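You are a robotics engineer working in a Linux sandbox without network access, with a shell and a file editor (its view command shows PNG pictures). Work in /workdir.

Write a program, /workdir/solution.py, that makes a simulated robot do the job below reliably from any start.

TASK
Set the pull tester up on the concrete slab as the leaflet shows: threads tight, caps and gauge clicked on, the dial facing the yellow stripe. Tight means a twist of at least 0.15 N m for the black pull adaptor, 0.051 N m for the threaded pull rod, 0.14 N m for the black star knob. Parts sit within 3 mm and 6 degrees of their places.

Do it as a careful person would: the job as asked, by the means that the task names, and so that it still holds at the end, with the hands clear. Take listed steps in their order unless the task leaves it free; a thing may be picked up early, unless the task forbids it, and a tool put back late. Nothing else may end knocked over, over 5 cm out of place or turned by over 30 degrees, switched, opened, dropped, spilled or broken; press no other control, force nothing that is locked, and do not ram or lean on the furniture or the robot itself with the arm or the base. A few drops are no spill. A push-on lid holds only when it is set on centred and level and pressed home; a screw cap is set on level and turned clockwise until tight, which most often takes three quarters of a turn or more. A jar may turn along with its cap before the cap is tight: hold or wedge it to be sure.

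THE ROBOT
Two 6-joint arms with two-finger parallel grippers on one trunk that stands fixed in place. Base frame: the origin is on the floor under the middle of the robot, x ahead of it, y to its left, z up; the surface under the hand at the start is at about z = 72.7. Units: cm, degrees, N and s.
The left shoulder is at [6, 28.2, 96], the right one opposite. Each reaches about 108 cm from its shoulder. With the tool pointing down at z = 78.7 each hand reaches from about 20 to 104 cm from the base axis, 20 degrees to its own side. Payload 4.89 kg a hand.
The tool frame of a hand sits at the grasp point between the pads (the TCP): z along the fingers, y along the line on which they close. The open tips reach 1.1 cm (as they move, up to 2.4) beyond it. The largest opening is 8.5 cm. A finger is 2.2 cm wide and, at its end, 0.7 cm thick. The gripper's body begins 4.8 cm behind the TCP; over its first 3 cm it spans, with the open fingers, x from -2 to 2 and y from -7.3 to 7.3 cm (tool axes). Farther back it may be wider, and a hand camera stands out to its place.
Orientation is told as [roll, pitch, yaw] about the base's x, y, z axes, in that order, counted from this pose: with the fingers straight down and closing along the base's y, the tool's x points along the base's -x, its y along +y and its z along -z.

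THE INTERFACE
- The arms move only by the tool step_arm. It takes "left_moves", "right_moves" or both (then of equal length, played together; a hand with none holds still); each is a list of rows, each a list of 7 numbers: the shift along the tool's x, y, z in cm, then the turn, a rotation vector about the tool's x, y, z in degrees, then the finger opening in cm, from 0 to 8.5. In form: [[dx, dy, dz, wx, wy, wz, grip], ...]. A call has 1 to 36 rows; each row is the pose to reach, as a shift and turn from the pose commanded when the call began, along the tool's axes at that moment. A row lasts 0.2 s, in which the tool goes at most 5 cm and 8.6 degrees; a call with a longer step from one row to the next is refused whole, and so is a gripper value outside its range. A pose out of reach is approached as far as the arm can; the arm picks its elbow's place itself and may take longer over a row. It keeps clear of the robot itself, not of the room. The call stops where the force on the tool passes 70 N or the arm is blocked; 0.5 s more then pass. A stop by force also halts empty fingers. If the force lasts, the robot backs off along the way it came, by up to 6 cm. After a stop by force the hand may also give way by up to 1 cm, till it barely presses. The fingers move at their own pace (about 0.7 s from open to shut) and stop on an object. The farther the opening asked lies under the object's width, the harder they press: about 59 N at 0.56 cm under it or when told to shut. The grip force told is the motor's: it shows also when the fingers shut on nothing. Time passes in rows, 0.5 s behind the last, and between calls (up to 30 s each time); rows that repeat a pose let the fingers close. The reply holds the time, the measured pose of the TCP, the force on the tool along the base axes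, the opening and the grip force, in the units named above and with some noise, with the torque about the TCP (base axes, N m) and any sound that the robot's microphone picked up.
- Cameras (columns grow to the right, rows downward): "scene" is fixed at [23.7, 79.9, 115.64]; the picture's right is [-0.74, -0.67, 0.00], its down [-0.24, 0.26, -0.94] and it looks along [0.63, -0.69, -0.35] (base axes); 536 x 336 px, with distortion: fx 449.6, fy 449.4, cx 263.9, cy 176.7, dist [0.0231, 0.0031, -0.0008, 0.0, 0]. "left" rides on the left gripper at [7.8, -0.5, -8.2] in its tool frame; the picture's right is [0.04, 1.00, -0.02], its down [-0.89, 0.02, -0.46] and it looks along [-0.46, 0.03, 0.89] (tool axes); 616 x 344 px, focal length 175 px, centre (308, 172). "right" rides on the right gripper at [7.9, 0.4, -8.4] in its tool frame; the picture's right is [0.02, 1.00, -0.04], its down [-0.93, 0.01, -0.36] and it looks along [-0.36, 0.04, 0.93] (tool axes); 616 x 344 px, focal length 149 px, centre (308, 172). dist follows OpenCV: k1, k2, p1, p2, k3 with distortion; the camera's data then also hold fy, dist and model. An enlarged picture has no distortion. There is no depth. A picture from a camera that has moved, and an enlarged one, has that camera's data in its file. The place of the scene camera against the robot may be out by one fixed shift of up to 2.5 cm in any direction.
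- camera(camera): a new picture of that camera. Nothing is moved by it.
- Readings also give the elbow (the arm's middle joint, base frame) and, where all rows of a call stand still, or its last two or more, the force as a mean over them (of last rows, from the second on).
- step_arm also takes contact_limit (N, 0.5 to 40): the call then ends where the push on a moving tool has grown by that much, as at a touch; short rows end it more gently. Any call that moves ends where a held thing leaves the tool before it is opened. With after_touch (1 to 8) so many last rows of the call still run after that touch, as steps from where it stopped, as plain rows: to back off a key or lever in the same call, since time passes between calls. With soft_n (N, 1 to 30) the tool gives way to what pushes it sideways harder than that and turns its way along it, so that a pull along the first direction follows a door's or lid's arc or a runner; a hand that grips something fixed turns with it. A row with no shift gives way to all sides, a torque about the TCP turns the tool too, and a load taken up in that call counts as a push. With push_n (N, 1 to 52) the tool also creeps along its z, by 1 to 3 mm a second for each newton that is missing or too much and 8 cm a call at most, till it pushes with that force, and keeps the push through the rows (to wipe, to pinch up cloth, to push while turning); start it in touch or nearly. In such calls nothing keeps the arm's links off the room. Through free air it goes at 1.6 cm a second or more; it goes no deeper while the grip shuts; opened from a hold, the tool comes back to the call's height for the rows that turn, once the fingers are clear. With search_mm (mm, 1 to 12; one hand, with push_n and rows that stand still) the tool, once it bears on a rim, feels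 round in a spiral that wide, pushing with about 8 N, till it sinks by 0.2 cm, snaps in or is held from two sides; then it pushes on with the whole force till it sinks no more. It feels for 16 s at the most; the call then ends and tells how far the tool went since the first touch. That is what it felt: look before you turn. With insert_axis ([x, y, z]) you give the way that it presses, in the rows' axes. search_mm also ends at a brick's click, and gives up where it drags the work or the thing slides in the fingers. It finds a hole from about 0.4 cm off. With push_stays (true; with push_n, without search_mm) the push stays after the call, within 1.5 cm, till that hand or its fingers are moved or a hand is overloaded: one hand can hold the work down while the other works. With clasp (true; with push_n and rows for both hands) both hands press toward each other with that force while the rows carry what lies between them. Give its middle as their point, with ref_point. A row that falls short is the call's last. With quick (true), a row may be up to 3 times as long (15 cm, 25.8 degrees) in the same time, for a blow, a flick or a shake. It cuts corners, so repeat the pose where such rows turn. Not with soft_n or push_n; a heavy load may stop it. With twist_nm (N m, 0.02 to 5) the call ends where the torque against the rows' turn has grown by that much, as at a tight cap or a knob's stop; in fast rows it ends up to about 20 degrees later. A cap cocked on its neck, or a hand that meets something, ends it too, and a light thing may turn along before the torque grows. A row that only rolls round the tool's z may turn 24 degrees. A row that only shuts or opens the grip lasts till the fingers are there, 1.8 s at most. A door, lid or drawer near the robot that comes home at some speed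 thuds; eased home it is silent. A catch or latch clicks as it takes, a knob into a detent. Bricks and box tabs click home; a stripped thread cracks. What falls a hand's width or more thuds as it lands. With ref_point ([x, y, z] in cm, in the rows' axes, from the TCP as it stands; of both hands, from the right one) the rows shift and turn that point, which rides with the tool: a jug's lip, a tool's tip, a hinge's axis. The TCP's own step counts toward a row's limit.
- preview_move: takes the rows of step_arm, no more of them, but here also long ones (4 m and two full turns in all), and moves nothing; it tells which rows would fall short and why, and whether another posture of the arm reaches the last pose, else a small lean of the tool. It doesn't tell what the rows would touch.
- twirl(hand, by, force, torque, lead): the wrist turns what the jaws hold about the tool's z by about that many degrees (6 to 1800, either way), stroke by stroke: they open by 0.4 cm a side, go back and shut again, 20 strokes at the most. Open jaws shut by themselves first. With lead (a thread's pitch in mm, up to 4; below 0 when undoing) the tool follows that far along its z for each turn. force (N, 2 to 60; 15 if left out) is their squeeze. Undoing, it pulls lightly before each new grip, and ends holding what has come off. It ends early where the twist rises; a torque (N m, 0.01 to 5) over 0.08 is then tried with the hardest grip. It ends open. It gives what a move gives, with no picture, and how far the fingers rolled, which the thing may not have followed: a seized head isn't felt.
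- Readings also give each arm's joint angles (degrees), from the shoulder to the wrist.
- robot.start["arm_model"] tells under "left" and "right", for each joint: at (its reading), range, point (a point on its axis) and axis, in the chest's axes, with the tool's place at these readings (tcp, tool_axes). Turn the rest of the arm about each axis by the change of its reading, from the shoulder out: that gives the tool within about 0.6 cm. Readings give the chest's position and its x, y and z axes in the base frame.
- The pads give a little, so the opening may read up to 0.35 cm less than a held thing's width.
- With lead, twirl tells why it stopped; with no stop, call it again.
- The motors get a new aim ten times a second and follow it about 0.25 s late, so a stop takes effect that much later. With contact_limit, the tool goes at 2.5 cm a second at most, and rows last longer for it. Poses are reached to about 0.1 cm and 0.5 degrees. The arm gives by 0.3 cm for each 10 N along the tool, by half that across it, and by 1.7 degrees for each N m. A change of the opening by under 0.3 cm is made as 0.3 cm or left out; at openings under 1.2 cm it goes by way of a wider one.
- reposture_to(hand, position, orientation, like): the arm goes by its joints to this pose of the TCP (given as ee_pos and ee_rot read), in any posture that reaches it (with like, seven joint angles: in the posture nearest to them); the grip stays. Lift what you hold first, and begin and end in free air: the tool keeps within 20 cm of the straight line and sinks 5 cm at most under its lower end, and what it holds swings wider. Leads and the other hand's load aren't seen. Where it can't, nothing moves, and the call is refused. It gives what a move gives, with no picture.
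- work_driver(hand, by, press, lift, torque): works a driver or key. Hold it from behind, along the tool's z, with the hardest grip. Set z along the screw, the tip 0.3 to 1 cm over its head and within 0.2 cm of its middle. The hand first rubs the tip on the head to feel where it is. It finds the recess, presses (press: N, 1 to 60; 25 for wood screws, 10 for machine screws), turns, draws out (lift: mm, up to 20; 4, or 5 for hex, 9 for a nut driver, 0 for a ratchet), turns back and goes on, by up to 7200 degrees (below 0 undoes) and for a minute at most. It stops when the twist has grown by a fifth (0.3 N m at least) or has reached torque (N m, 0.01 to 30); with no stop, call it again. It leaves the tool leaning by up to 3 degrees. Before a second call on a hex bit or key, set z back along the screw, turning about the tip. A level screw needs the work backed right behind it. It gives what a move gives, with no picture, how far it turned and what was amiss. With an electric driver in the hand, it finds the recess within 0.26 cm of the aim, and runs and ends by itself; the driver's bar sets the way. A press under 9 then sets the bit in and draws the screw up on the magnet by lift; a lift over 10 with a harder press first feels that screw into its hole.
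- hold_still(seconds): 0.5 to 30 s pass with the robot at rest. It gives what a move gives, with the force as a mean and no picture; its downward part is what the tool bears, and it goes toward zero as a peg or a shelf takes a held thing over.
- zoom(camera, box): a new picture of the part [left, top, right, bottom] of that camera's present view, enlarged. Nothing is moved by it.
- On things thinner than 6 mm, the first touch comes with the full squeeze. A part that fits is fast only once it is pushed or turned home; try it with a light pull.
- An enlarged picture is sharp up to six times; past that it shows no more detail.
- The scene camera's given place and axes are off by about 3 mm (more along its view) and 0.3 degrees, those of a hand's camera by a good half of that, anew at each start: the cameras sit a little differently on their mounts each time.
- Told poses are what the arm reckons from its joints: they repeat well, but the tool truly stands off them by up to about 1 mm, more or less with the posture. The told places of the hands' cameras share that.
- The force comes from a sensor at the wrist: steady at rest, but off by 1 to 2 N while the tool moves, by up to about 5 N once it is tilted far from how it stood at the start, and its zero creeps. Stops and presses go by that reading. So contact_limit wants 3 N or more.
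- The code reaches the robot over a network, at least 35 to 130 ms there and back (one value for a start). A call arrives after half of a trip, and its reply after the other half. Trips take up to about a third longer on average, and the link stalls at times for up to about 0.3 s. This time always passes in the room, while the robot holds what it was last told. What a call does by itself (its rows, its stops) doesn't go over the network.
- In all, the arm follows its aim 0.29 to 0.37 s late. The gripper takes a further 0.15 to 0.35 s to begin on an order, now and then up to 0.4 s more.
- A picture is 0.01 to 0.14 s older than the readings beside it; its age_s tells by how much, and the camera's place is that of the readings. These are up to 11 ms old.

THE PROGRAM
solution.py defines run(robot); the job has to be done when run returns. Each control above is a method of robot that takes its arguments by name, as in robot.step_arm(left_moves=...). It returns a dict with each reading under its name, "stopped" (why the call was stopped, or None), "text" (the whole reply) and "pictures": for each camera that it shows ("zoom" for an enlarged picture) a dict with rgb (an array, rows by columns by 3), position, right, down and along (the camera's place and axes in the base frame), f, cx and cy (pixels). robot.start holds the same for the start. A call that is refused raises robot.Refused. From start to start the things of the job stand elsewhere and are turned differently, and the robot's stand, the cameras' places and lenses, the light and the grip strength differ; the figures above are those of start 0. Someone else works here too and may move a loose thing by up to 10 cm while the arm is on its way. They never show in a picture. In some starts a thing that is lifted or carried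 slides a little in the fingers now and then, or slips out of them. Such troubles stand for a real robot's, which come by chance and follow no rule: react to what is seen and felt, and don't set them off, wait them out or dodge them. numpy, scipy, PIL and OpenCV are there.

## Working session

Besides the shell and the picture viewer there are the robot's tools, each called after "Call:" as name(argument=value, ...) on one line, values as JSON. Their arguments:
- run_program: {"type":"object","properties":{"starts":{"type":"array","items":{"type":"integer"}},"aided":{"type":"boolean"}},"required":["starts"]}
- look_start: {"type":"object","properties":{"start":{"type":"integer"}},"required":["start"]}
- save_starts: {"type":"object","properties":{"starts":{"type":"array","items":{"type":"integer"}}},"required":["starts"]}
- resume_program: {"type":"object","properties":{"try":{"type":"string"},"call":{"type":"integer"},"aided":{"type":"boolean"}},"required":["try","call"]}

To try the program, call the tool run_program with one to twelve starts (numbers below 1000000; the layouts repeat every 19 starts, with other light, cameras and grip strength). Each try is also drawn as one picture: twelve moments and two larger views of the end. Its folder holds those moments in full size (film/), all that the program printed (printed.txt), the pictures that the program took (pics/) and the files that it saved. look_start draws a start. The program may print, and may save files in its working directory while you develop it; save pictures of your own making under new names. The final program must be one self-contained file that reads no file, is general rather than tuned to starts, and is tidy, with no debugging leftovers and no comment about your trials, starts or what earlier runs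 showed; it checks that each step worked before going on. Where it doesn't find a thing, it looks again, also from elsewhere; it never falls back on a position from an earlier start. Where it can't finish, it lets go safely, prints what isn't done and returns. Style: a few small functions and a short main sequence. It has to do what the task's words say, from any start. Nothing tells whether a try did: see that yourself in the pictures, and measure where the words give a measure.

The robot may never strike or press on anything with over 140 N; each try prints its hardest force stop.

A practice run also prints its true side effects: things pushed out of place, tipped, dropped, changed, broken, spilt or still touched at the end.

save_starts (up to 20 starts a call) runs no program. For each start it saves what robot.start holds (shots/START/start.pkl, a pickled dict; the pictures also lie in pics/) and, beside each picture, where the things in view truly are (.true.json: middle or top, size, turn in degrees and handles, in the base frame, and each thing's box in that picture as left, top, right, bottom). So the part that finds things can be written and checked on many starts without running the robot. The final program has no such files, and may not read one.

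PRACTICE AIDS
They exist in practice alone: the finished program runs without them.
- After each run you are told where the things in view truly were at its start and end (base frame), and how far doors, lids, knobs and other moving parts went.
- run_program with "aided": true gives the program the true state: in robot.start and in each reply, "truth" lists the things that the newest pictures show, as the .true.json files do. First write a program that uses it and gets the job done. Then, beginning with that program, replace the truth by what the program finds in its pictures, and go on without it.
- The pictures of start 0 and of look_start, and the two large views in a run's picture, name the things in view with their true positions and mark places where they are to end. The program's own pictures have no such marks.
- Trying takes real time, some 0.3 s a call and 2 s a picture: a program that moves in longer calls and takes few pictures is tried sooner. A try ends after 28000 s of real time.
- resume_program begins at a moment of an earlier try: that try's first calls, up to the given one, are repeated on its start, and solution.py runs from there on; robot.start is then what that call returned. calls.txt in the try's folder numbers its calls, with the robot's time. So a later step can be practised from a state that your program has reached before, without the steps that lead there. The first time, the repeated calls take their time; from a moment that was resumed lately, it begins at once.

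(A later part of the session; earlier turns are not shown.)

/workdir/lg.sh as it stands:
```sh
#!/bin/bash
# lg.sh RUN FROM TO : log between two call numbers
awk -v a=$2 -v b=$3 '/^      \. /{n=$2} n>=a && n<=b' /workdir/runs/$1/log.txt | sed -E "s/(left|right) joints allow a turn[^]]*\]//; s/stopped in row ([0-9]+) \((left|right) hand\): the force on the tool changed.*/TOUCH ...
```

View /workdir/runs/019_start1/film.png

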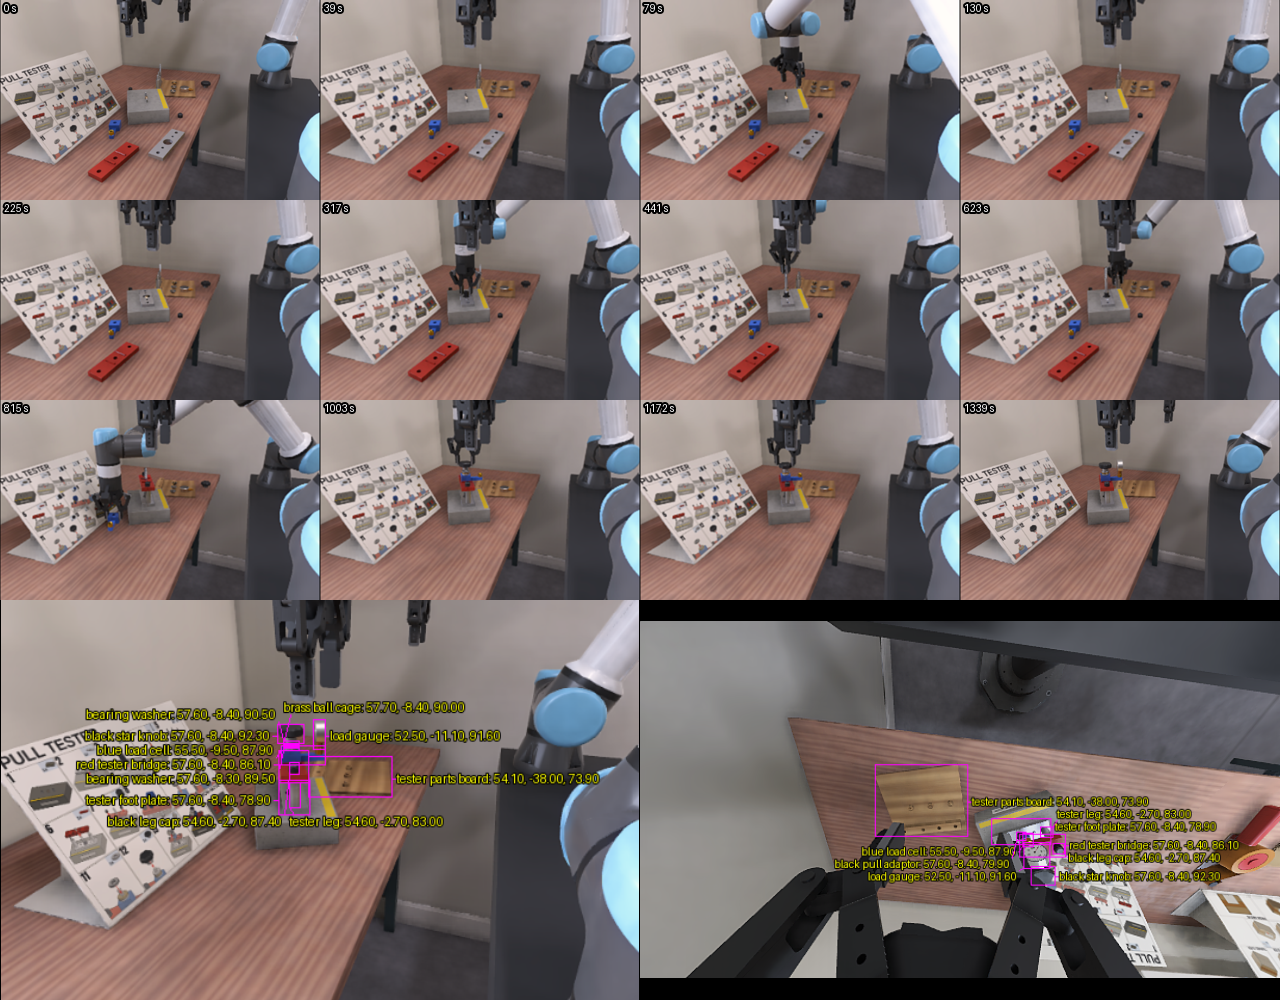

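```bash
cd /workdir && ./lg.sh 019_start3 218 244 210 | grep -v "^  " | tail -9; ./lg.sh 019_start6 246 251 260 | grep -v "^  ";  ./lg.sh 019_start16 242 246 260 | grep -v "^  "; ./lg.sh 019_start1 736 781 150 | grep -v "^  [si]" | head -60
```

```text
236 461.4 r  [59.51,8.2,91.65] [0.1,0.1,-71.2] F [0.5,0.4,0.4] g 2.05 0.1 
237 464.2 r  [59.44,8.15,91.67] [-0.2,-0.1,108.7] F [0.4,0.1,0.2] g 2.05 0.2 
238 465.3 r  [59.54,8.19,91.68] [-0.2,-0.1,108.6] F [0.5,0.4,0.0] g 2.05 0.0 
239 467.0 r  [59.44,8.16,91.65] [0.0,-0.1,108.6] F [-2.3,-1.2,0.7] g 1.08 13.1 
240 477.0 r {'twist_nm': 0.06} [59.47,8.15,91.58] [-0.1,-0.2,-69.1] F [-2.7,-1.7,0.8] g 1.08 12.9 
241 478.7 r  [59.54,8.19,91.59] [0.4,-0.1,-69.1] F [0.3,0.4,0.8] g 2.05 0.3 
242 481.4 r  [59.54,8.21,91.58] [-0.2,0.1,110.9] F [0.3,0.5,0.3] g 2.05 0.0 
243 482.6 r  [59.54,8.21,91.59] [-0.2,0.1,110.9] F [0.3,0.5,0.5] g 2.05 0.1 
244 485.0 r  [59.5,8.09,91.53] [0.2,0.1,110.9] F [-2.7,-1.3,0.1] g 1.08 49.9 
246 470.9 r {'contact_limit': 3.5} [66.05,4.58,95.3] [0.0,0.2,21.4] F [0.7,0.2,-1.9] g 1.24 81.3  TOUCH
247 473.0 r  [66.01,4.54,95.34] [0.0,0.2,21.4] F [0.6,0.6,0.7] g 1.24 26.9 
248 474.5 r {'twist_nm': 0.06} [66.01,4.55,95.34] [-0.1,0.2,0.1] F [0.6,0.5,0.3] g 1.24 7.4  stopped in row 5 (right hand): the held thing left the tool
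The pull rod: it slipped out of the fingers.
249 476.3 r  [66.01,4.55,95.34] [0.0,0.2,0.1] F [0.5,0.3,0.5] g 2.81 0.2 
250 478.1 r  [65.97,4.55,110.02] [0.0,0.2,0.1] F [0.3,0.4,-0.6] g 2.81 0.1 
251 481.1 r  [36.94,-28.98,109.97] [0.0,0.1,0.1] F [0.8,0.1,0.2] g 2.81 0.1 
242 416.5 r {'contact_limit': 3.5} [65.99,10.13,94.29] [0.1,0.3,24.7] F [-0.1,-0.9,1.7] g 1.15 64.6  TOUCH
243 418.4 r  [65.99,10.14,94.29] [0.0,0.3,24.6] F [-0.3,-0.8,0.7] g 1.15 56.7 
244 419.3 r {'twist_nm': 0.06} [65.98,10.14,94.28] [0.0,0.3,15.9] F [-0.5,-0.6,1.0] g 1.12 8.5  stopped in row 2 (right hand): the held thing left the tool
The pull rod: it slipped out of the fingers.
245 420.8 r  [65.98,10.14,94.28] [0.0,0.3,15.9] F [-0.6,-0.5,0.8] g 2.73 0.0 
246 422.5 r  [65.94,10.13,110.06] [0.0,0.3,15.9] F [-0.6,0.1,0.3] g 2.73 0.1 
737 1249.0 r  [48.38,-34.49,97.56] [1.0,31.2,7.7] F [-0.5,-1.8,0.1] g 6.37 0.0 
738 1250.8 r  [48.43,-34.42,79.13] [0.7,31.5,7.5] F [-0.6,-2.5,-0.3] g 6.37 0.0 
740 1252.0 r  [48.43,-34.42,79.16] [0.7,31.5,7.5] F [-0.5,-2.4,-0.2] g 6.37 0.1 
741 1254.5 r {'contact_limit': 6} [48.48,-34.43,75.95] [0.7,31.5,7.5] F [-0.7,-2.1,0.7] g 6.37 0.0 
742 1256.3 r  [48.49,-34.42,75.97] [0.6,31.5,7.5] F [-1.5,-1.4,1.0] g 4.76 89.9 
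744 1258.3 r  [48.43,-34.44,79.1] [0.6,31.5,7.5] F [-0.3,-2.3,-1.2] g 4.76 89.9 
745 1260.0 r  [48.43,-34.44,96.56] [0.6,31.5,7.5] F [-0.6,-1.9,-1.3] g 4.76 90.5 
746 1263.6 r  [51.27,-11.89,96.61] [0.2,-59.9,28.5] F [1.8,0.5,0.3] g 4.76 90.2 
748 1265.2 r  [51.18,-11.83,94.92] [0.2,-59.9,28.5] F [2.2,1.2,1.0] g 4.76 90.2 
749 1266.9 r {'contact_limit': 3.5} [51.17,-11.85,94.28] [0.1,-59.9,28.5] F [2.3,0.1,0.5] g 4.76 90.1  TOUCH
750 1285.0 r {'push_n': 8,'search_mm': 4} [51.14,-11.91,93.41] [0.4,-60.5,27.5] F [3.8,4.4,9.1] g 4.76 90.1  the right tool went since the first touch
751 1286.0 r  [51.14,-11.91,93.41] [0.5,-60.4,28.4] F [4.8,2.7,6.6] g 4.76 90.7 
752 1287.1 r {'contact_limit': 3.5} [51.17,-11.88,93.44] [0.0,-60.3,29.0] F [3.1,0.7,3.1] g 4.76 90.1  TOUCH
  lower [752 t=1287 cpu=0.0] True off [-0.01 -0.04  0.13]
753 1288.8 r  [51.11,-11.9,93.41] [0.2,-59.8,28.9] F [2.4,1.1,1.3] g 6.4 0.1 
754 1290.4 r  [51.14,-11.88,98.78] [0.2,-59.8,28.9] F [2.5,0.8,0.8] g 6.4 0.0 
755 1291.5 r  [51.17,-11.86,100.74] [0.2,-59.8,29.4] F [2.1,0.3,0.4] g 3.71 0.6 
756 1296.1 r  [52.37,-11.13,100.77] [-0.1,-0.4,-61.0] F [-0.7,-1.4,0.5] g 3.71 0.1 
757 1297.2 r  [52.47,-11.15,98.3] [-0.1,0.1,-61.0] F [-0.3,-0.8,0.6] g 3.67 0.0 
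759 1298.5 r  [52.47,-11.14,98.32] [-0.1,0.1,-61.5] F [-0.7,-0.5,0.7] g 3.71 0.0 
760 1301.0 r {'contact_limit': 6} [52.51,-11.11,95.26] [-0.1,0.1,-61.5] F [-1.3,-1.1,0.8] g 3.71 0.3 
761 1302.8 r  [52.51,-11.11,95.27] [-0.1,0.1,-61.5] F [-1.2,-0.9,0.8] g 2.06 26.2 
762 1307.5 r  [52.49,-11.07,95.27] [-0.4,0.2,94.6] F [1.4,0.0,0.2] g 2.06 26.4 
763 1309.0 r  [52.5,-11.06,95.27] [-0.3,0.1,118.0] F [-0.3,-0.7,0.1] g 2.06 26.2 
764 1310.8 r  [52.5,-11.06,95.27] [-0.3,0.1,117.9] F [-0.4,-0.8,0.2] g 3.71 0.1 
765 1312.2 r  [52.47,-11.07,98.8] [-0.3,0.1,117.9] F [-0.2,-1.0,-0.2] g 3.71 0.2 
766 1313.3 r  [52.48,-11.07,101.47] [-0.4,0.1,117.9] F [-0.9,-0.8,-0.8] g 0.0 59.5 
767 1318.0 r  [52.49,-11.06,101.48] [-0.1,-0.1,-38.5] F [-1.1,-0.6,0.9] g 0.0 70.8 
768 1319.6 r  [52.48,-11.06,101.5] [-0.1,0.0,-61.7] F [-1.2,-0.4,0.9] g 0.0 70.8 
769 1320.6 r  [52.51,-11.06,99.47] [-0.1,0.0,-61.6] F [-0.7,-1.0,0.8] g 0.0 71.1 
771 1322.0 r  [52.5,-11.07,99.48] [-0.1,0.0,-61.7] F [-0.7,-1.0,0.7] g 0.0 70.9 
772 1323.3 r  [52.5,-11.07,99.48] [-0.1,0.0,-61.7] F [-0.7,-0.8,0.9] g 0.0 70.3 
773 1326.3 r {'contact_limit': 4} [52.48,-11.05,97.6] [-0.1,0.0,-62.1] F [-0.7,-1.3,2.1] g 0.0 70.7  TOUCH
774 1328.2 r {'push_n': 22} [52.5,-11.07,97.55] [0.3,-0.2,-62.1] F [-2.8,-2.5,22.7] g 0.0 83.9 
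775 1330.0 r {'push_n': 38} [52.58,-11.0,97.47] [0.5,-0.2,-62.1] F [-3.6,-2.5,37.4] g 0.0 83.7 
776 1331.9 r {'push_n': 52} [52.47,-11.04,97.4] [0.5,-0.3,-62.2] F [-6.8,-4.6,50.5] g 0.0 83.7  heard: snap
777 1333.3 r  [52.48,-11.08,97.43] [0.0,0.2,-61.9] F [-4.3,-3.2,28.0] g 0.0 83.7 
778 1334.9 r  [52.42,-11.03,98.86] [-0.6,0.3,-61.8] F [-0.2,-0.3,0.5] g 7.03 0.1 
  confirm [780 t=1335 cpu=0.3] gauge q 0.58 off [-0.   -0.   -0.06] yaw -2.8 tilt 0.0 err [0.   0.06 0.01] true tilt 0 ['','heard: snap']
781 1336.8 r  [52.38,-11.06,110.01] [-0.5,0.3,-61.8] F [-0.5,-0.6,-0.2] g 7.03 0.1 
```

```bash
cd /workdir && ls && wc -l src/*.py
```

```text
build.py
data9.py
dev
devlib.py
dump.py
dump.txt
e1.py
e2.py
e3.py
ed.py
lay.py
lg.sh
mounts9.pkl
pics
r0.pkl
r1.pkl
r2.pkl
runs
sheet.py
shots
sm.sh
solution.py
src
start0
t1.py
t10.py
t11.py
t12.py
t13.py
t2.py
t3.py
t4.py
t5.py
t6.py
t7.py
t8.py
t9.py
truthlib.py
v1.jpg
v2.jpg
v_scene.jpg
   65 src/a_geometry.py
  154 src/b_shapes.py
  120 src/c_vision.py
   59 src/d_search.py
   40 src/e_calib.py
  139 src/f_hand.py
  246 src/g_bench.py
  219 src/h_handle.py
  177 src/i_job.py
 1219 total
```

```bash
cd /workdir && cat src/a_geometry.py src/b_shapes.py
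```

```text
"""Sets the pull tester up on the concrete slab. Lengths are in cm, angles in degrees."""
from dataclasses import dataclass
from itertools import product

import cv2
import numpy as np
from numpy.linalg import inv, norm
from scipy import ndimage, optimize
from scipy.spatial import ConvexHull
from scipy.spatial.transform import Rotation


class Trouble(Exception):
    """A step did not turn out as it should."""


# ---------------------------------------------------------------- poses (4 x 4 matrices)

UP = np.array([0.0, 0.0, 1.0])
SAME = np.eye(4)
DOWNWARD = np.diag([-1.0, 1.0, -1.0, 1.0])


def shift(x=0.0, y=0.0, z=0.0):
    pose = np.eye(4)
    pose[:3, 3] = x, y, z
    return pose


def turn(x=0.0, y=0.0, z=0.0):
    pose = np.eye(4)
    pose[:3, :3] = cv2.Rodrigues(np.radians([x, y, z]))[0]
    return pose


def turn_of(pose):
    return Rotation.from_matrix(pose[:3, :3]).as_rotvec(degrees=True)


def carry(pose, points):
    return np.asarray(points) @ pose[:3, :3].T + pose[:3, 3]


def about(point, motion):
    return shift(*point) @ motion @ shift(*-np.asarray(point))


def wrap(angle):
    return (angle + 180) % 360 - 180


def unit(v):
    return v / (norm(v, axis=-1, keepdims=True) + 1e-12)


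def bearing(v):
    return np.degrees(np.arctan2(v[1], v[0]))


def swing(a, b):
    """The shortest turn, as a rotation vector, that takes direction a to b."""
    axis = np.cross(a, b)
    return unit(axis) * np.degrees(np.arctan2(norm(axis), np.dot(a, b)))


# ---------------------------------------------------------------- shapes

def lathe(*profile, sides=24, lobes=0.0, at=SAME):
    """A body of revolution, as a stack of rings, from (radius, height) pairs. A single ring is just a mark."""
    angles = np.linspace(0, 2 * np.pi, sides, endpoint=False)
    section = np.exp(1j * angles) * (1 + lobes * np.cos(6 * angles)) / np.cos(np.pi / sides)
    return carry(at, [np.c_[r * section.real, r * section.imag, np.full(sides, z)] for r, z in profile])


def block(half_x, half_y, *heights, at=SAME):
    return carry(at, [[(a * half_x, b * half_y, z) for a, b in ((1, 1), (-1, 1), (-1, -1), (1, -1))] for z in heights])


def edge_points(rings):
    """Points on a body's edges: each with a second one just ahead, and its normal if it lies on a round wall."""
    walls = unit(rings - rings.mean(1, keepdims=True)) * (rings.shape[1] > 8)
    lines = [(a, b, 0 * a) for ring in rings for a, b in zip(ring, np.roll(ring, 1, 0))]
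    lines += [line for k in range(len(rings) - 1) for line in zip(rings[k], rings[k + 1], walls[k])
              if norm(line[1] - line[0]) > 0.6]
    for a, b, normal in lines:
        count = int(np.clip(norm(b - a) / 0.25, 1, 40))
        for point in np.linspace(a, b, 2 * count + 1)[1::2]:
            yield point, point + 0.01 * unit(b - a), normal


class Shape:
    """A thing's form: convex bodies to keep clear of, and edges to know it by."""

    def __init__(self, bodies, size=1.0):
        self.bodies = bodies = [body * size for body in bodies]
        self.edges = np.array([point for body in bodies for point in edge_points(body)])
        self.points = self.edges[:, 0]
        self.middle = (self.points.min(0) + self.points.max(0)) / 2
        self.radius = norm(self.points - self.middle, axis=1).max()
        self.hulls = [np.unique(ConvexHull(body.reshape(-1, 3)).equations.round(4), axis=0)
                      for body in bodies if len(body) > 1]

    def outline(self, pose, eye):
        """The edges that can be seen from the eye, as pairs of points in the shape's own axes."""
        rays = unit(carry(inv(pose), eye) - self.points)
        along = unit(self.edges[:, 1] - self.points)
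        seen = abs((self.edges[:, 2] * rays).sum(1)) <= 0.13 * norm(np.cross(along, rays), axis=1)
        for hull in self.hulls:
            slope = rays @ hull[:, :3].T + 1e-9
            crossing = -(self.points @ hull[:, :3].T + hull[:, 3] + 0.01) / slope
            seen &= np.where(slope > 0, crossing, 99).min(1) - np.where(slope < 0, crossing, 0).max(1) < 0.35
        return self.edges[seen, :2]


def twice(body):
    return [body, carry(turn(z=180), body)]


def bore(radius, *heights, x=0.0, y=0.0):
    return [lathe((radius, z), at=shift(x, y)) for z in heights]


SLAB = [block(12, 8.5, -6, 0), block(11, 0.9, 0, at=shift(y=-7.1)), lathe((.6, 0), (.6, 1.18), (.48, 1.3)),
        *twice(lathe((.4, 0), (.4, 1.47), (.27, 1.6), at=shift(3.8)))]
BOARD = [block(12.5, 11.5, 0, .9), block(10.5, 1.4, .9, 2.7, at=shift(y=8.5)),
         *(lathe((.55, 1.7), (.55, 2.6), at=shift(x, .5)) for x in (-8.5, -2, 4.5))]
LEAFLET = [block(21, 15, .3, at=turn(x=61) @ shift(y=15.3))]
LEAFLET_PROP = [np.vstack([LEAFLET[0], block(21, 10, 0, at=shift(y=9.5))])]
PLATE = [block(8.5, 2.7, 0, 1.2), *bore(1.68, 0, 1.2),
         *(ring for x, r in ((3.8, .43), (6.8, .63)) for side in (1, -1) for ring in bore(r, 0, 1.2, x=side * x))]
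BRIDGE = [block(8.5, 2.7, 0, 1.6), *twice(block(.25, 2, 1.6, 2.1, at=shift(2.45))),
          *bore(.7, 0, 1.6), *bore(.65, 0, 1.6, x=6.8), *bore(.65, 0, 1.6, x=-6.8)]
CELL = [block(2, 2, 0, 2.8), block(2.55, .8, 0, 1.4, at=shift(4.55)), lathe((.9, 1.4), (.9, 2.8), at=shift(6.2)),
        *bore(.71, 0, 2.8), *bore(.56, 2.8, x=6.2)]
ADAPTOR = [lathe((1.35, 0), (1.35, .45)), lathe((.95, .45), (.95, 3.2), sides=6), *bore(.66, 0, 3.2)]
ROD = [lathe((.55, 0), (.55, 1.1)), lathe((.95, 1.1), (.95, 2.1), sides=6), lathe((.58, 2.1), (.58, 12.1), (.5, 12.2))]
LEG = [lathe((.6, 0), (.6, 1.1)), lathe((1.1, 1.1), (1.1, 6.9)), lathe((.6, 6.9), (.6, 9.25), (.48, 9.4))]
CAP = [lathe((1.08, 0), (1.08, 1.4), (.8, 1.7)), *bore(.64, 0)]
WASHER = [lathe((1.58, 0), (1.58, .5)), *bore(.68, 0, .5)]
CAGE = [lathe((1.58, 0), (1.58, .55)), *bore(.68, 0, .55),
        *(lathe((.2, .55), sides=6, at=turn(z=a) @ shift(1.12)) for a in range(0, 360, 36))]
KNOB = [lathe((1.25, 0), (1.25, 1.4)), *bore(.66, 0),
        lathe((2.3, 1.4), (2.58, 1.7), (2.58, 2.9), (2.3, 3.2), sides=48, lobes=.062)]
GAUGE = [lathe((.5, -4.8), (.5, -3.7)), lathe((.8, -3.7), (.8, -2.45)),
         lathe((2.35, -1.1), (2.5, -.9), (2.5, 1.1), sides=36, at=turn(y=90))]

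PEGS = [(x, .5, 1.7) for x in (-8.5, -2, 4.5)]
RACK = [(x, 8.5, 1.6) for x in (-9, -3.5, 2)]
BLACK, STEEL, BRASS = (-.8, .05, -.05), (.25, .05, -.08), (.15, .22, -.45)
RED, BLUE = (-.5, 1, 0), (-.5, -.3, .3)


@dataclass
class Kind:
    bodies: list
    colour: tuple
    period: int         # the turn about its axis after which it looks and grips the same
    grips: list         # where the pads may close on it: x, z, the turn about its axis, its width there
    rests: list         # how it may lie: turns about x and y, from upright to upside down
    mouth: float        # how far over its seat it first meets what it goes on
    play: float = 0.3   # how far over its seat it may be when it is let go
    spin: int = 15      # the turn about its axis after which it fits its seat again
    holders: tuple = ()  # its places on the parts board
    twist: float = 0.0  # N m to screw it down with
    clicks: bool = False


FLAT, SIDE, OVER = (0, 0), (0, 90), (0, 180)
KINDS = {
    "foot plate": Kind(PLATE, STEEL, 180, [(0, .6, 0, 5.4), (4, .6, 0, 5.4)], [FLAT], 1.6, spin=180),
    "adaptor": Kind(ADAPTOR, BLACK, 60, [(0, 2.2, 0, 1.9)], [FLAT, (0, 97), OVER], 1.3, 1.6, twist=0.25),
    "pull rod": Kind(ROD, STEEL, 15, [(0, 10.3, 0, 1.2), (0, 6.5, 0, 1.2)], [(0, 92)], 1.4, 1.7, holders=RACK,
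                     twist=0.11),
    "leg": Kind(LEG, STEEL, 15, [(0, 5.4, 0, 2.2)], [SIDE], 1.1, holders=RACK),
    "bridge": Kind(BRIDGE, RED, 180, [(3.5, .8, 0, 5.4), (6, .8, 0, 5.4)], [FLAT, SIDE, OVER], 7.3, spin=180),
    "cap": Kind(CAP, BLACK, 15, [(0, .8, 0, 2.2)], [FLAT, SIDE, OVER], .9, .5, clicks=True),
    "load cell": Kind(CELL, BLUE, 360, [(0, 1.6, 0, 4)], [FLAT, (0, -90), OVER], 5.7, spin=360),
    "washer": Kind(WASHER, STEEL, 15, [(0, .25, 0, 3.2)], [FLAT], 2.9, 1.0, holders=PEGS),
    "ball cage": Kind(CAGE, BRASS, 36, [(0, .25, 0, 3.2)], [FLAT], 2.4, 1.0, holders=PEGS),
    "star knob": Kind(KNOB, BLACK, 60, [(0, 2.3, 0, 4.75)], [FLAT, (0, 38), SIDE, OVER], 1.5, 1.9, twist=0.22),
    "gauge": Kind(GAUGE, STEEL, 360, [(0, -.3, 0, 5)], [SIDE, (0, -90)], 1.1, .5, clicks=True),
}
SEATS = [("foot plate", 0, 0, 0), ("adaptor", 0, 0, 0), ("pull rod", 0, 0, 2.1), ("leg", -6.8, 0, .1),
         ("leg", 6.8, 0, .1), ("bridge", 0, 0, 7), ("cap", -6.8, 0, 8.6), ("cap", 6.8, 0, 8.6),
         ("load cell", 0, 0, 8.6), ("washer", 0, 0, 11.4), ("ball cage", 0, 0, 11.9), ("washer", 0, 0, 12.5),
         ("star knob", 0, 0, 13), ("gauge", 0, -6.2, 15.1)]
FACING_STRIPE = ("load cell", "gauge")


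@dataclass(eq=False)
class Thing:
    shape: Shape
    pose: np.ndarray = None
    name: str = ""
    kind: Kind = None
    seat: np.ndarray = None  # in the slab's axes

    @property
    def middle(self):
        return carry(self.pose, self.shape.middle)


class Room:
    """The space that some things take up."""

    def __init__(self, things):
        hulls = [hull @ inv(thing.pose) for thing in things if thing.pose is not None for hull in thing.shape.hulls]
        self.planes = np.float32(np.vstack(hulls).T)
        self.firsts = np.cumsum([0] + [len(hull) for hull in hulls[:-1]])

    def gaps(self, points, radii=0.0):
        heights = np.float32(points) @ self.planes[:3] + self.planes[3]
        return np.maximum.reduceat(heights, self.firsts, axis=1).min(1) - radii

    def top(self, x, y):
        column = np.linspace((x, y, 70), (x, y, 100), 1201)
        return column[self.gaps(column) < 0.012, 2].max()
```

```bash
cd /workdir && cat src/c_vision.py src/d_search.py src/e_calib.py
```

```text
# ---------------------------------------------------------------- pictures

def blur(image, sigma):
    return cv2.GaussianBlur(np.float32(image), (0, 0), sigma)


def sample(image, pixels):
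    return cv2.remap(image, np.float32(pixels), None, cv2.INTER_LINEAR)


def slopes(rgb):
    smooth = np.log(blur(rgb, 0.9) + 15)
    return [cv2.Sobel(smooth, cv2.CV_32F, *order, scale=1 / 8) for order in ((1, 0), (0, 1))]


def edge_map(rgb, sigma):
    """Edges as vectors of doubled angle, so that it doesn't matter which side is the brighter one."""
    du, dv = slopes(rgb)
    field = np.dstack([(du * du - dv * dv).sum(-1), (2 * du * dv).sum(-1)])
    return blur(field / (norm(field, axis=-1, keepdims=True) + 0.045 ** 2), sigma)


def doubled(directions):
    """What edge_map holds on a line that runs in this direction."""
    x, y = np.moveaxis(unit(directions), -1, 0)
    return np.stack([y * y - x * x, -2 * x * y], -1)


def level_grid(centre, half, per_cm):
    xs, ys = (np.arange(-h, h, 1 / per_cm) + c for c, h in zip(centre, np.broadcast_to(half, 2)))
    return np.stack(np.broadcast_arrays(xs[None], ys[:, None], centre[2]), -1)


class View:
    """A picture with its camera. The mount corrects the camera's told place."""

    def __init__(self, picture, mount=SAME):
        self.rgb = picture["rgb"]
        self.size = np.array(self.rgb.shape[1::-1])
        self.f, self.centre = picture["f"], np.array([picture["cx"], picture["cy"]]) - 0.5
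        self.told = shift(*picture["position"])
        axes = np.column_stack([picture[key] for key in ("right", "down", "along")])
        self.told[:3, :3] = Rotation.from_matrix(axes).as_matrix()
        self.pose = self.told @ mount
        self.slopes = slopes(self.rgb)

    @property
    def eye(self):
        return self.pose[:3, 3]

    def per_cm(self, point):
        return self.f / norm(point - self.eye)

    def project(self, points):
        local = carry(inv(self.pose), points)
        return self.centre + self.f * local[..., :2] / np.maximum(local[..., 2:], 0.1)

    def shows(self, points):
        pixels = self.project(points)
        return np.all((pixels > 3) & (pixels < self.size - 4), axis=-1)

    def on_level(self, pixels, z):
        rays = (pixels - self.centre) / self.f @ self.pose[:3, :2].T + self.pose[:3, 2]
        return self.eye + rays * (z - self.eye[2]) / rays[..., 2:]


# ---------------------------------------------------------------- matching shapes to pictures

def edge_offsets(view, pairs, spread):
    """For each outline point: its normal in the picture, how far off an edge lies along it, and how clearly."""
    pixels = view.project(pairs)
    normal = unit(pixels[:, 1] - pixels[:, 0])[:, ::-1] * (1, -1)
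    width = max(spread * view.per_cm(pairs[:, 0].mean(0)), 0.9)
    steps = np.arange(-3 * width, 3 * width, 0.25 if width < 3 else 0.5)
    probes = pixels[:, :1] + normal[:, None] * steps[:, None]
    du, dv = (sample(slope, probes) for slope in view.slopes)
    nu, nv = np.float32(normal).T[..., None, None]
    strength = np.maximum(norm(du * nu + dv * nv, axis=-1) - norm(du * nv - dv * nu, axis=-1), 0)
    strength = ndimage.gaussian_filter1d(strength, 2)
    peaks = strength * (strength == ndimage.maximum_filter1d(strength, 5))
    votes = peaks ** 2 / (peaks ** 2 + 0.04 ** 2) * np.exp(-0.5 * (steps / width) ** 2)
    return normal, votes @ steps / (votes.sum(1) + 1e-6), votes.max(1), width


def fit(views, shape, pose, freedom, reach=0.25):
    """Draws a shape onto the pictures' edges. Gives its pose and the share of its outline that was found.

    Freedom is the likely error in x, y, z, in the turns about these, and in size."""
    def moved(x):
        x = x * freedom
        return about(middle, shift(*x[:3]) @ turn(*x[3:6]) @ np.diag([1 + x[6]] * 3 + [1])) @ pose

    middle, x = carry(pose, shape.middle), np.zeros(7)
    outlines = [shape.outline(pose, view.eye) for view in views]
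    shown = [view.shows(carry(pose, outline[:, 0])) for view, outline in zip(views, outlines)]
    outlines = [outline[inside] if inside.mean() > 0.3 else outline for outline, inside in zip(outlines, shown)]
    for spread in np.geomspace(reach, 0.02, 12):
        rows, wanted = [np.eye(7)], [-x]
        trials = [moved(x + step) for step in np.eye(8, 7, -1) * 0.01]
        for view, outline in zip(views, outlines):
            placed = np.array([carry(trial, outline) for trial in trials])
            normal, offset, weight, width = edge_offsets(view, placed[0], spread)
            pixels, gain = view.project(placed[:, :, 0]), np.sqrt(weight) / width
            rows.append((((pixels[1:] - pixels[0]) * normal).sum(-1) * 100 * gain).T)
            wanted.append(offset * gain)
        x += np.linalg.lstsq(np.vstack(rows), np.concatenate(wanted), rcond=None)[0]
    found = [edge_offsets(view, carry(moved(x), outline), 0.05)[2].mean() for view, outline in zip(views, outlines)]
    return moved(x), np.mean(sorted(found)[-3:])


def best_pose(views, outline, poses):
    """The pose in which an outline lies best on the pictures' edges."""
    poses, outline, score = np.array(poses), outline[::len(outline) // 250 + 1], 0
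    for view in views:
        pixels = view.project(np.einsum("pij,nkj->pnki", poses[:, :3, :3], outline) + poses[:, None, None, :3, 3])
        field = edge_map(view.rgb, 0.1 * view.per_cm(poses[0, :3, 3]))
        score = score + (sample(field, pixels[:, :, 0]) * doubled(pixels[:, :, 1] - pixels[:, :, 0])).sum((1, 2))
    return poses[np.argmax(score)]


class Area:
    """The edges that several views show on a stretch of the table, for sliding outlines over."""

    def __init__(self, views, centre, half, per_cm=6):
        self.views, self.per_cm, self.layers, self.fields = views, per_cm, {}, []
        self.grid = level_grid(centre, half, per_cm)
        for view in views:
            rgb = blur(view.rgb, 0.1 + 0.3 * view.per_cm(centre) / per_cm)
            field = np.dstack([edge_map(sample(rgb, view.project(self.grid)), 0.7), np.ones(self.grid.shape[:2])])
            share = ndimage.minimum_filter(view.shows(self.grid), 5) * unit(view.eye - self.grid)[..., 2] ** 2
            self.fields.append(np.float32(field * share[..., None]))

    def layer(self, z):
        """The views' edges as they fall together at this height."""
        if z not in self.layers:
            total, corner = 0, self.grid[0, 0]
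            for view, field in zip(self.views, self.fields):
                ratio = (view.eye[2] - z) / (view.eye[2] - corner[2])
                zoom = np.c_[ratio * np.eye(2), (1 - ratio) * (view.eye - corner)[:2] * self.per_cm]
                total = total + cv2.warpAffine(field, zoom, field.shape[1::-1])
            self.layers[z] = [np.pad(total[..., k] / (total[..., 2] + 0.3), 90) for k in (0, 1)]
        return self.layers[z]

    def match(self, shape, pose):
        outline = carry(pose, shape.outline(pose, carry(pose, shape.middle) + 40 * UP))
        outline = outline[::len(outline) // 90 + 1]
        score = np.zeros(self.grid.shape[:2], np.float32)
        for point, wanted in zip(outline[:, 0], doubled((outline[:, 1] - outline[:, 0])[:, :2])):
            x, y = 90 + np.round(point[:2] * self.per_cm).astype(int)
            for plane, amount in zip(self.layer(round(point[2] * 3) / 3), wanted):
                score = cv2.scaleAdd(plane[y:y + score.shape[0], x:x + score.shape[1]], amount, score)
        return score / len(outline)

    def spots(self, shape, rest, period, count):
        """The poses, at the height and tilt of the given one, in which the shape most likely lies here."""
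        step = 130 / self.per_cm / norm(carry(rest, shape.points)[:, :2], axis=1).max()
        poses = [turn(z=yaw) @ rest for yaw in np.arange(0, period, step)]
        best, which = -np.inf, 0
        for index, pose in enumerate(poses):
            score = self.match(shape, pose)
            best, which = np.maximum(best, score), np.where(score > best, index, which)
        peaks = np.flatnonzero(best == ndimage.maximum_filter(best, 9))
        peaks = peaks[np.argsort(-best.flat[peaks])[:count]]
        return [shift(*self.grid.reshape(-1, 3)[peak, :2]) @ poses[which.flat[peak]] for peak in peaks]

    def nearest(self, point):
        return sorted((view for view in self.views if view.shows(point)), key=lambda view: norm(view.eye - point))[:4]


def colour(views, shape, pose):
    """A thing's lightness against its surroundings, its redness and its blueness, as logarithms."""
    points = carry(pose, shape.middle + 0.75 * (shape.points - shape.middle))
    tints = []
    for view in views:
        red, green, blue = np.log(sample(view.rgb, view.project(points[None]))[0, view.shows(points)] + 8.0).T
        tints += zip(green - np.log(np.median(view.rgb[::4, ::4, 1]) + 8), red - green, blue - green)
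    return np.median(tints or [(9, 9, 9)], 0)


# ---------------------------------------------------------------- how a hand's camera truly sits

def speckles(view, grid):
    grey = np.log(sample(view.rgb, view.project(grid)).mean(-1) + 8)
    spots = blur(grey, 1.2) - blur(grey, 4)
    plain = ndimage.maximum_filter(blur(abs(spots), 5), 9) < 0.05
    return np.clip(spots, -0.1, 0.1) * plain


def match_speckles(one, other, centre):
    """The pixels in which two views show the same patches of the concrete."""
    grid = level_grid(centre, 8, 30)
    first, second, pairs = speckles(one, grid), speckles(other, grid), []
    for i, j in product(range(30, 420, 30), repeat=2):
        patch = first[i:i + 45, j:j + 45]
        if np.mean(patch == 0) < 0.1:
            score = cv2.matchTemplate(second[i - 30:i + 75, j - 30:j + 75], patch, cv2.TM_CCOEFF_NORMED)
            if score.max() > 0.65:
                y, x = np.array(ndimage.center_of_mass(np.maximum(score - 0.8 * score.max(), 0))) / 30 - 1
                pairs.append(grid[i + 22, j + 22] + [(0, 0, 0), (x, y, 0)])
    pairs = np.reshape(pairs, (-1, 2, 3))
    return one, one.project(pairs[:, 0]), other, other.project(pairs[:, 1])


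def solve_mount(views, centre):
    """The correction of the camera's place under which all views agree on the slab's top."""
    def misfit(x):
        for view in views:
            view.pose = view.told @ shift(*x[:3]) @ turn(*x[3:])
        gaps = [(u.on_level(a, centre[2]) - v.on_level(b, centre[2]))[:, :2] for u, a, v, b in matches]
        return np.r_[np.concatenate(gaps).ravel(), x * 0.03]

    x = np.zeros(6)
    for spread in (0.05, 0.01):
        matches = [match_speckles(views[k], views[k - 1], centre) for k in range(len(views))]
        x = optimize.least_squares(misfit, x, loss="cauchy", f_scale=spread).x
        misfit(x)
    return shift(*x[:3]) @ turn(*x[3:])
```

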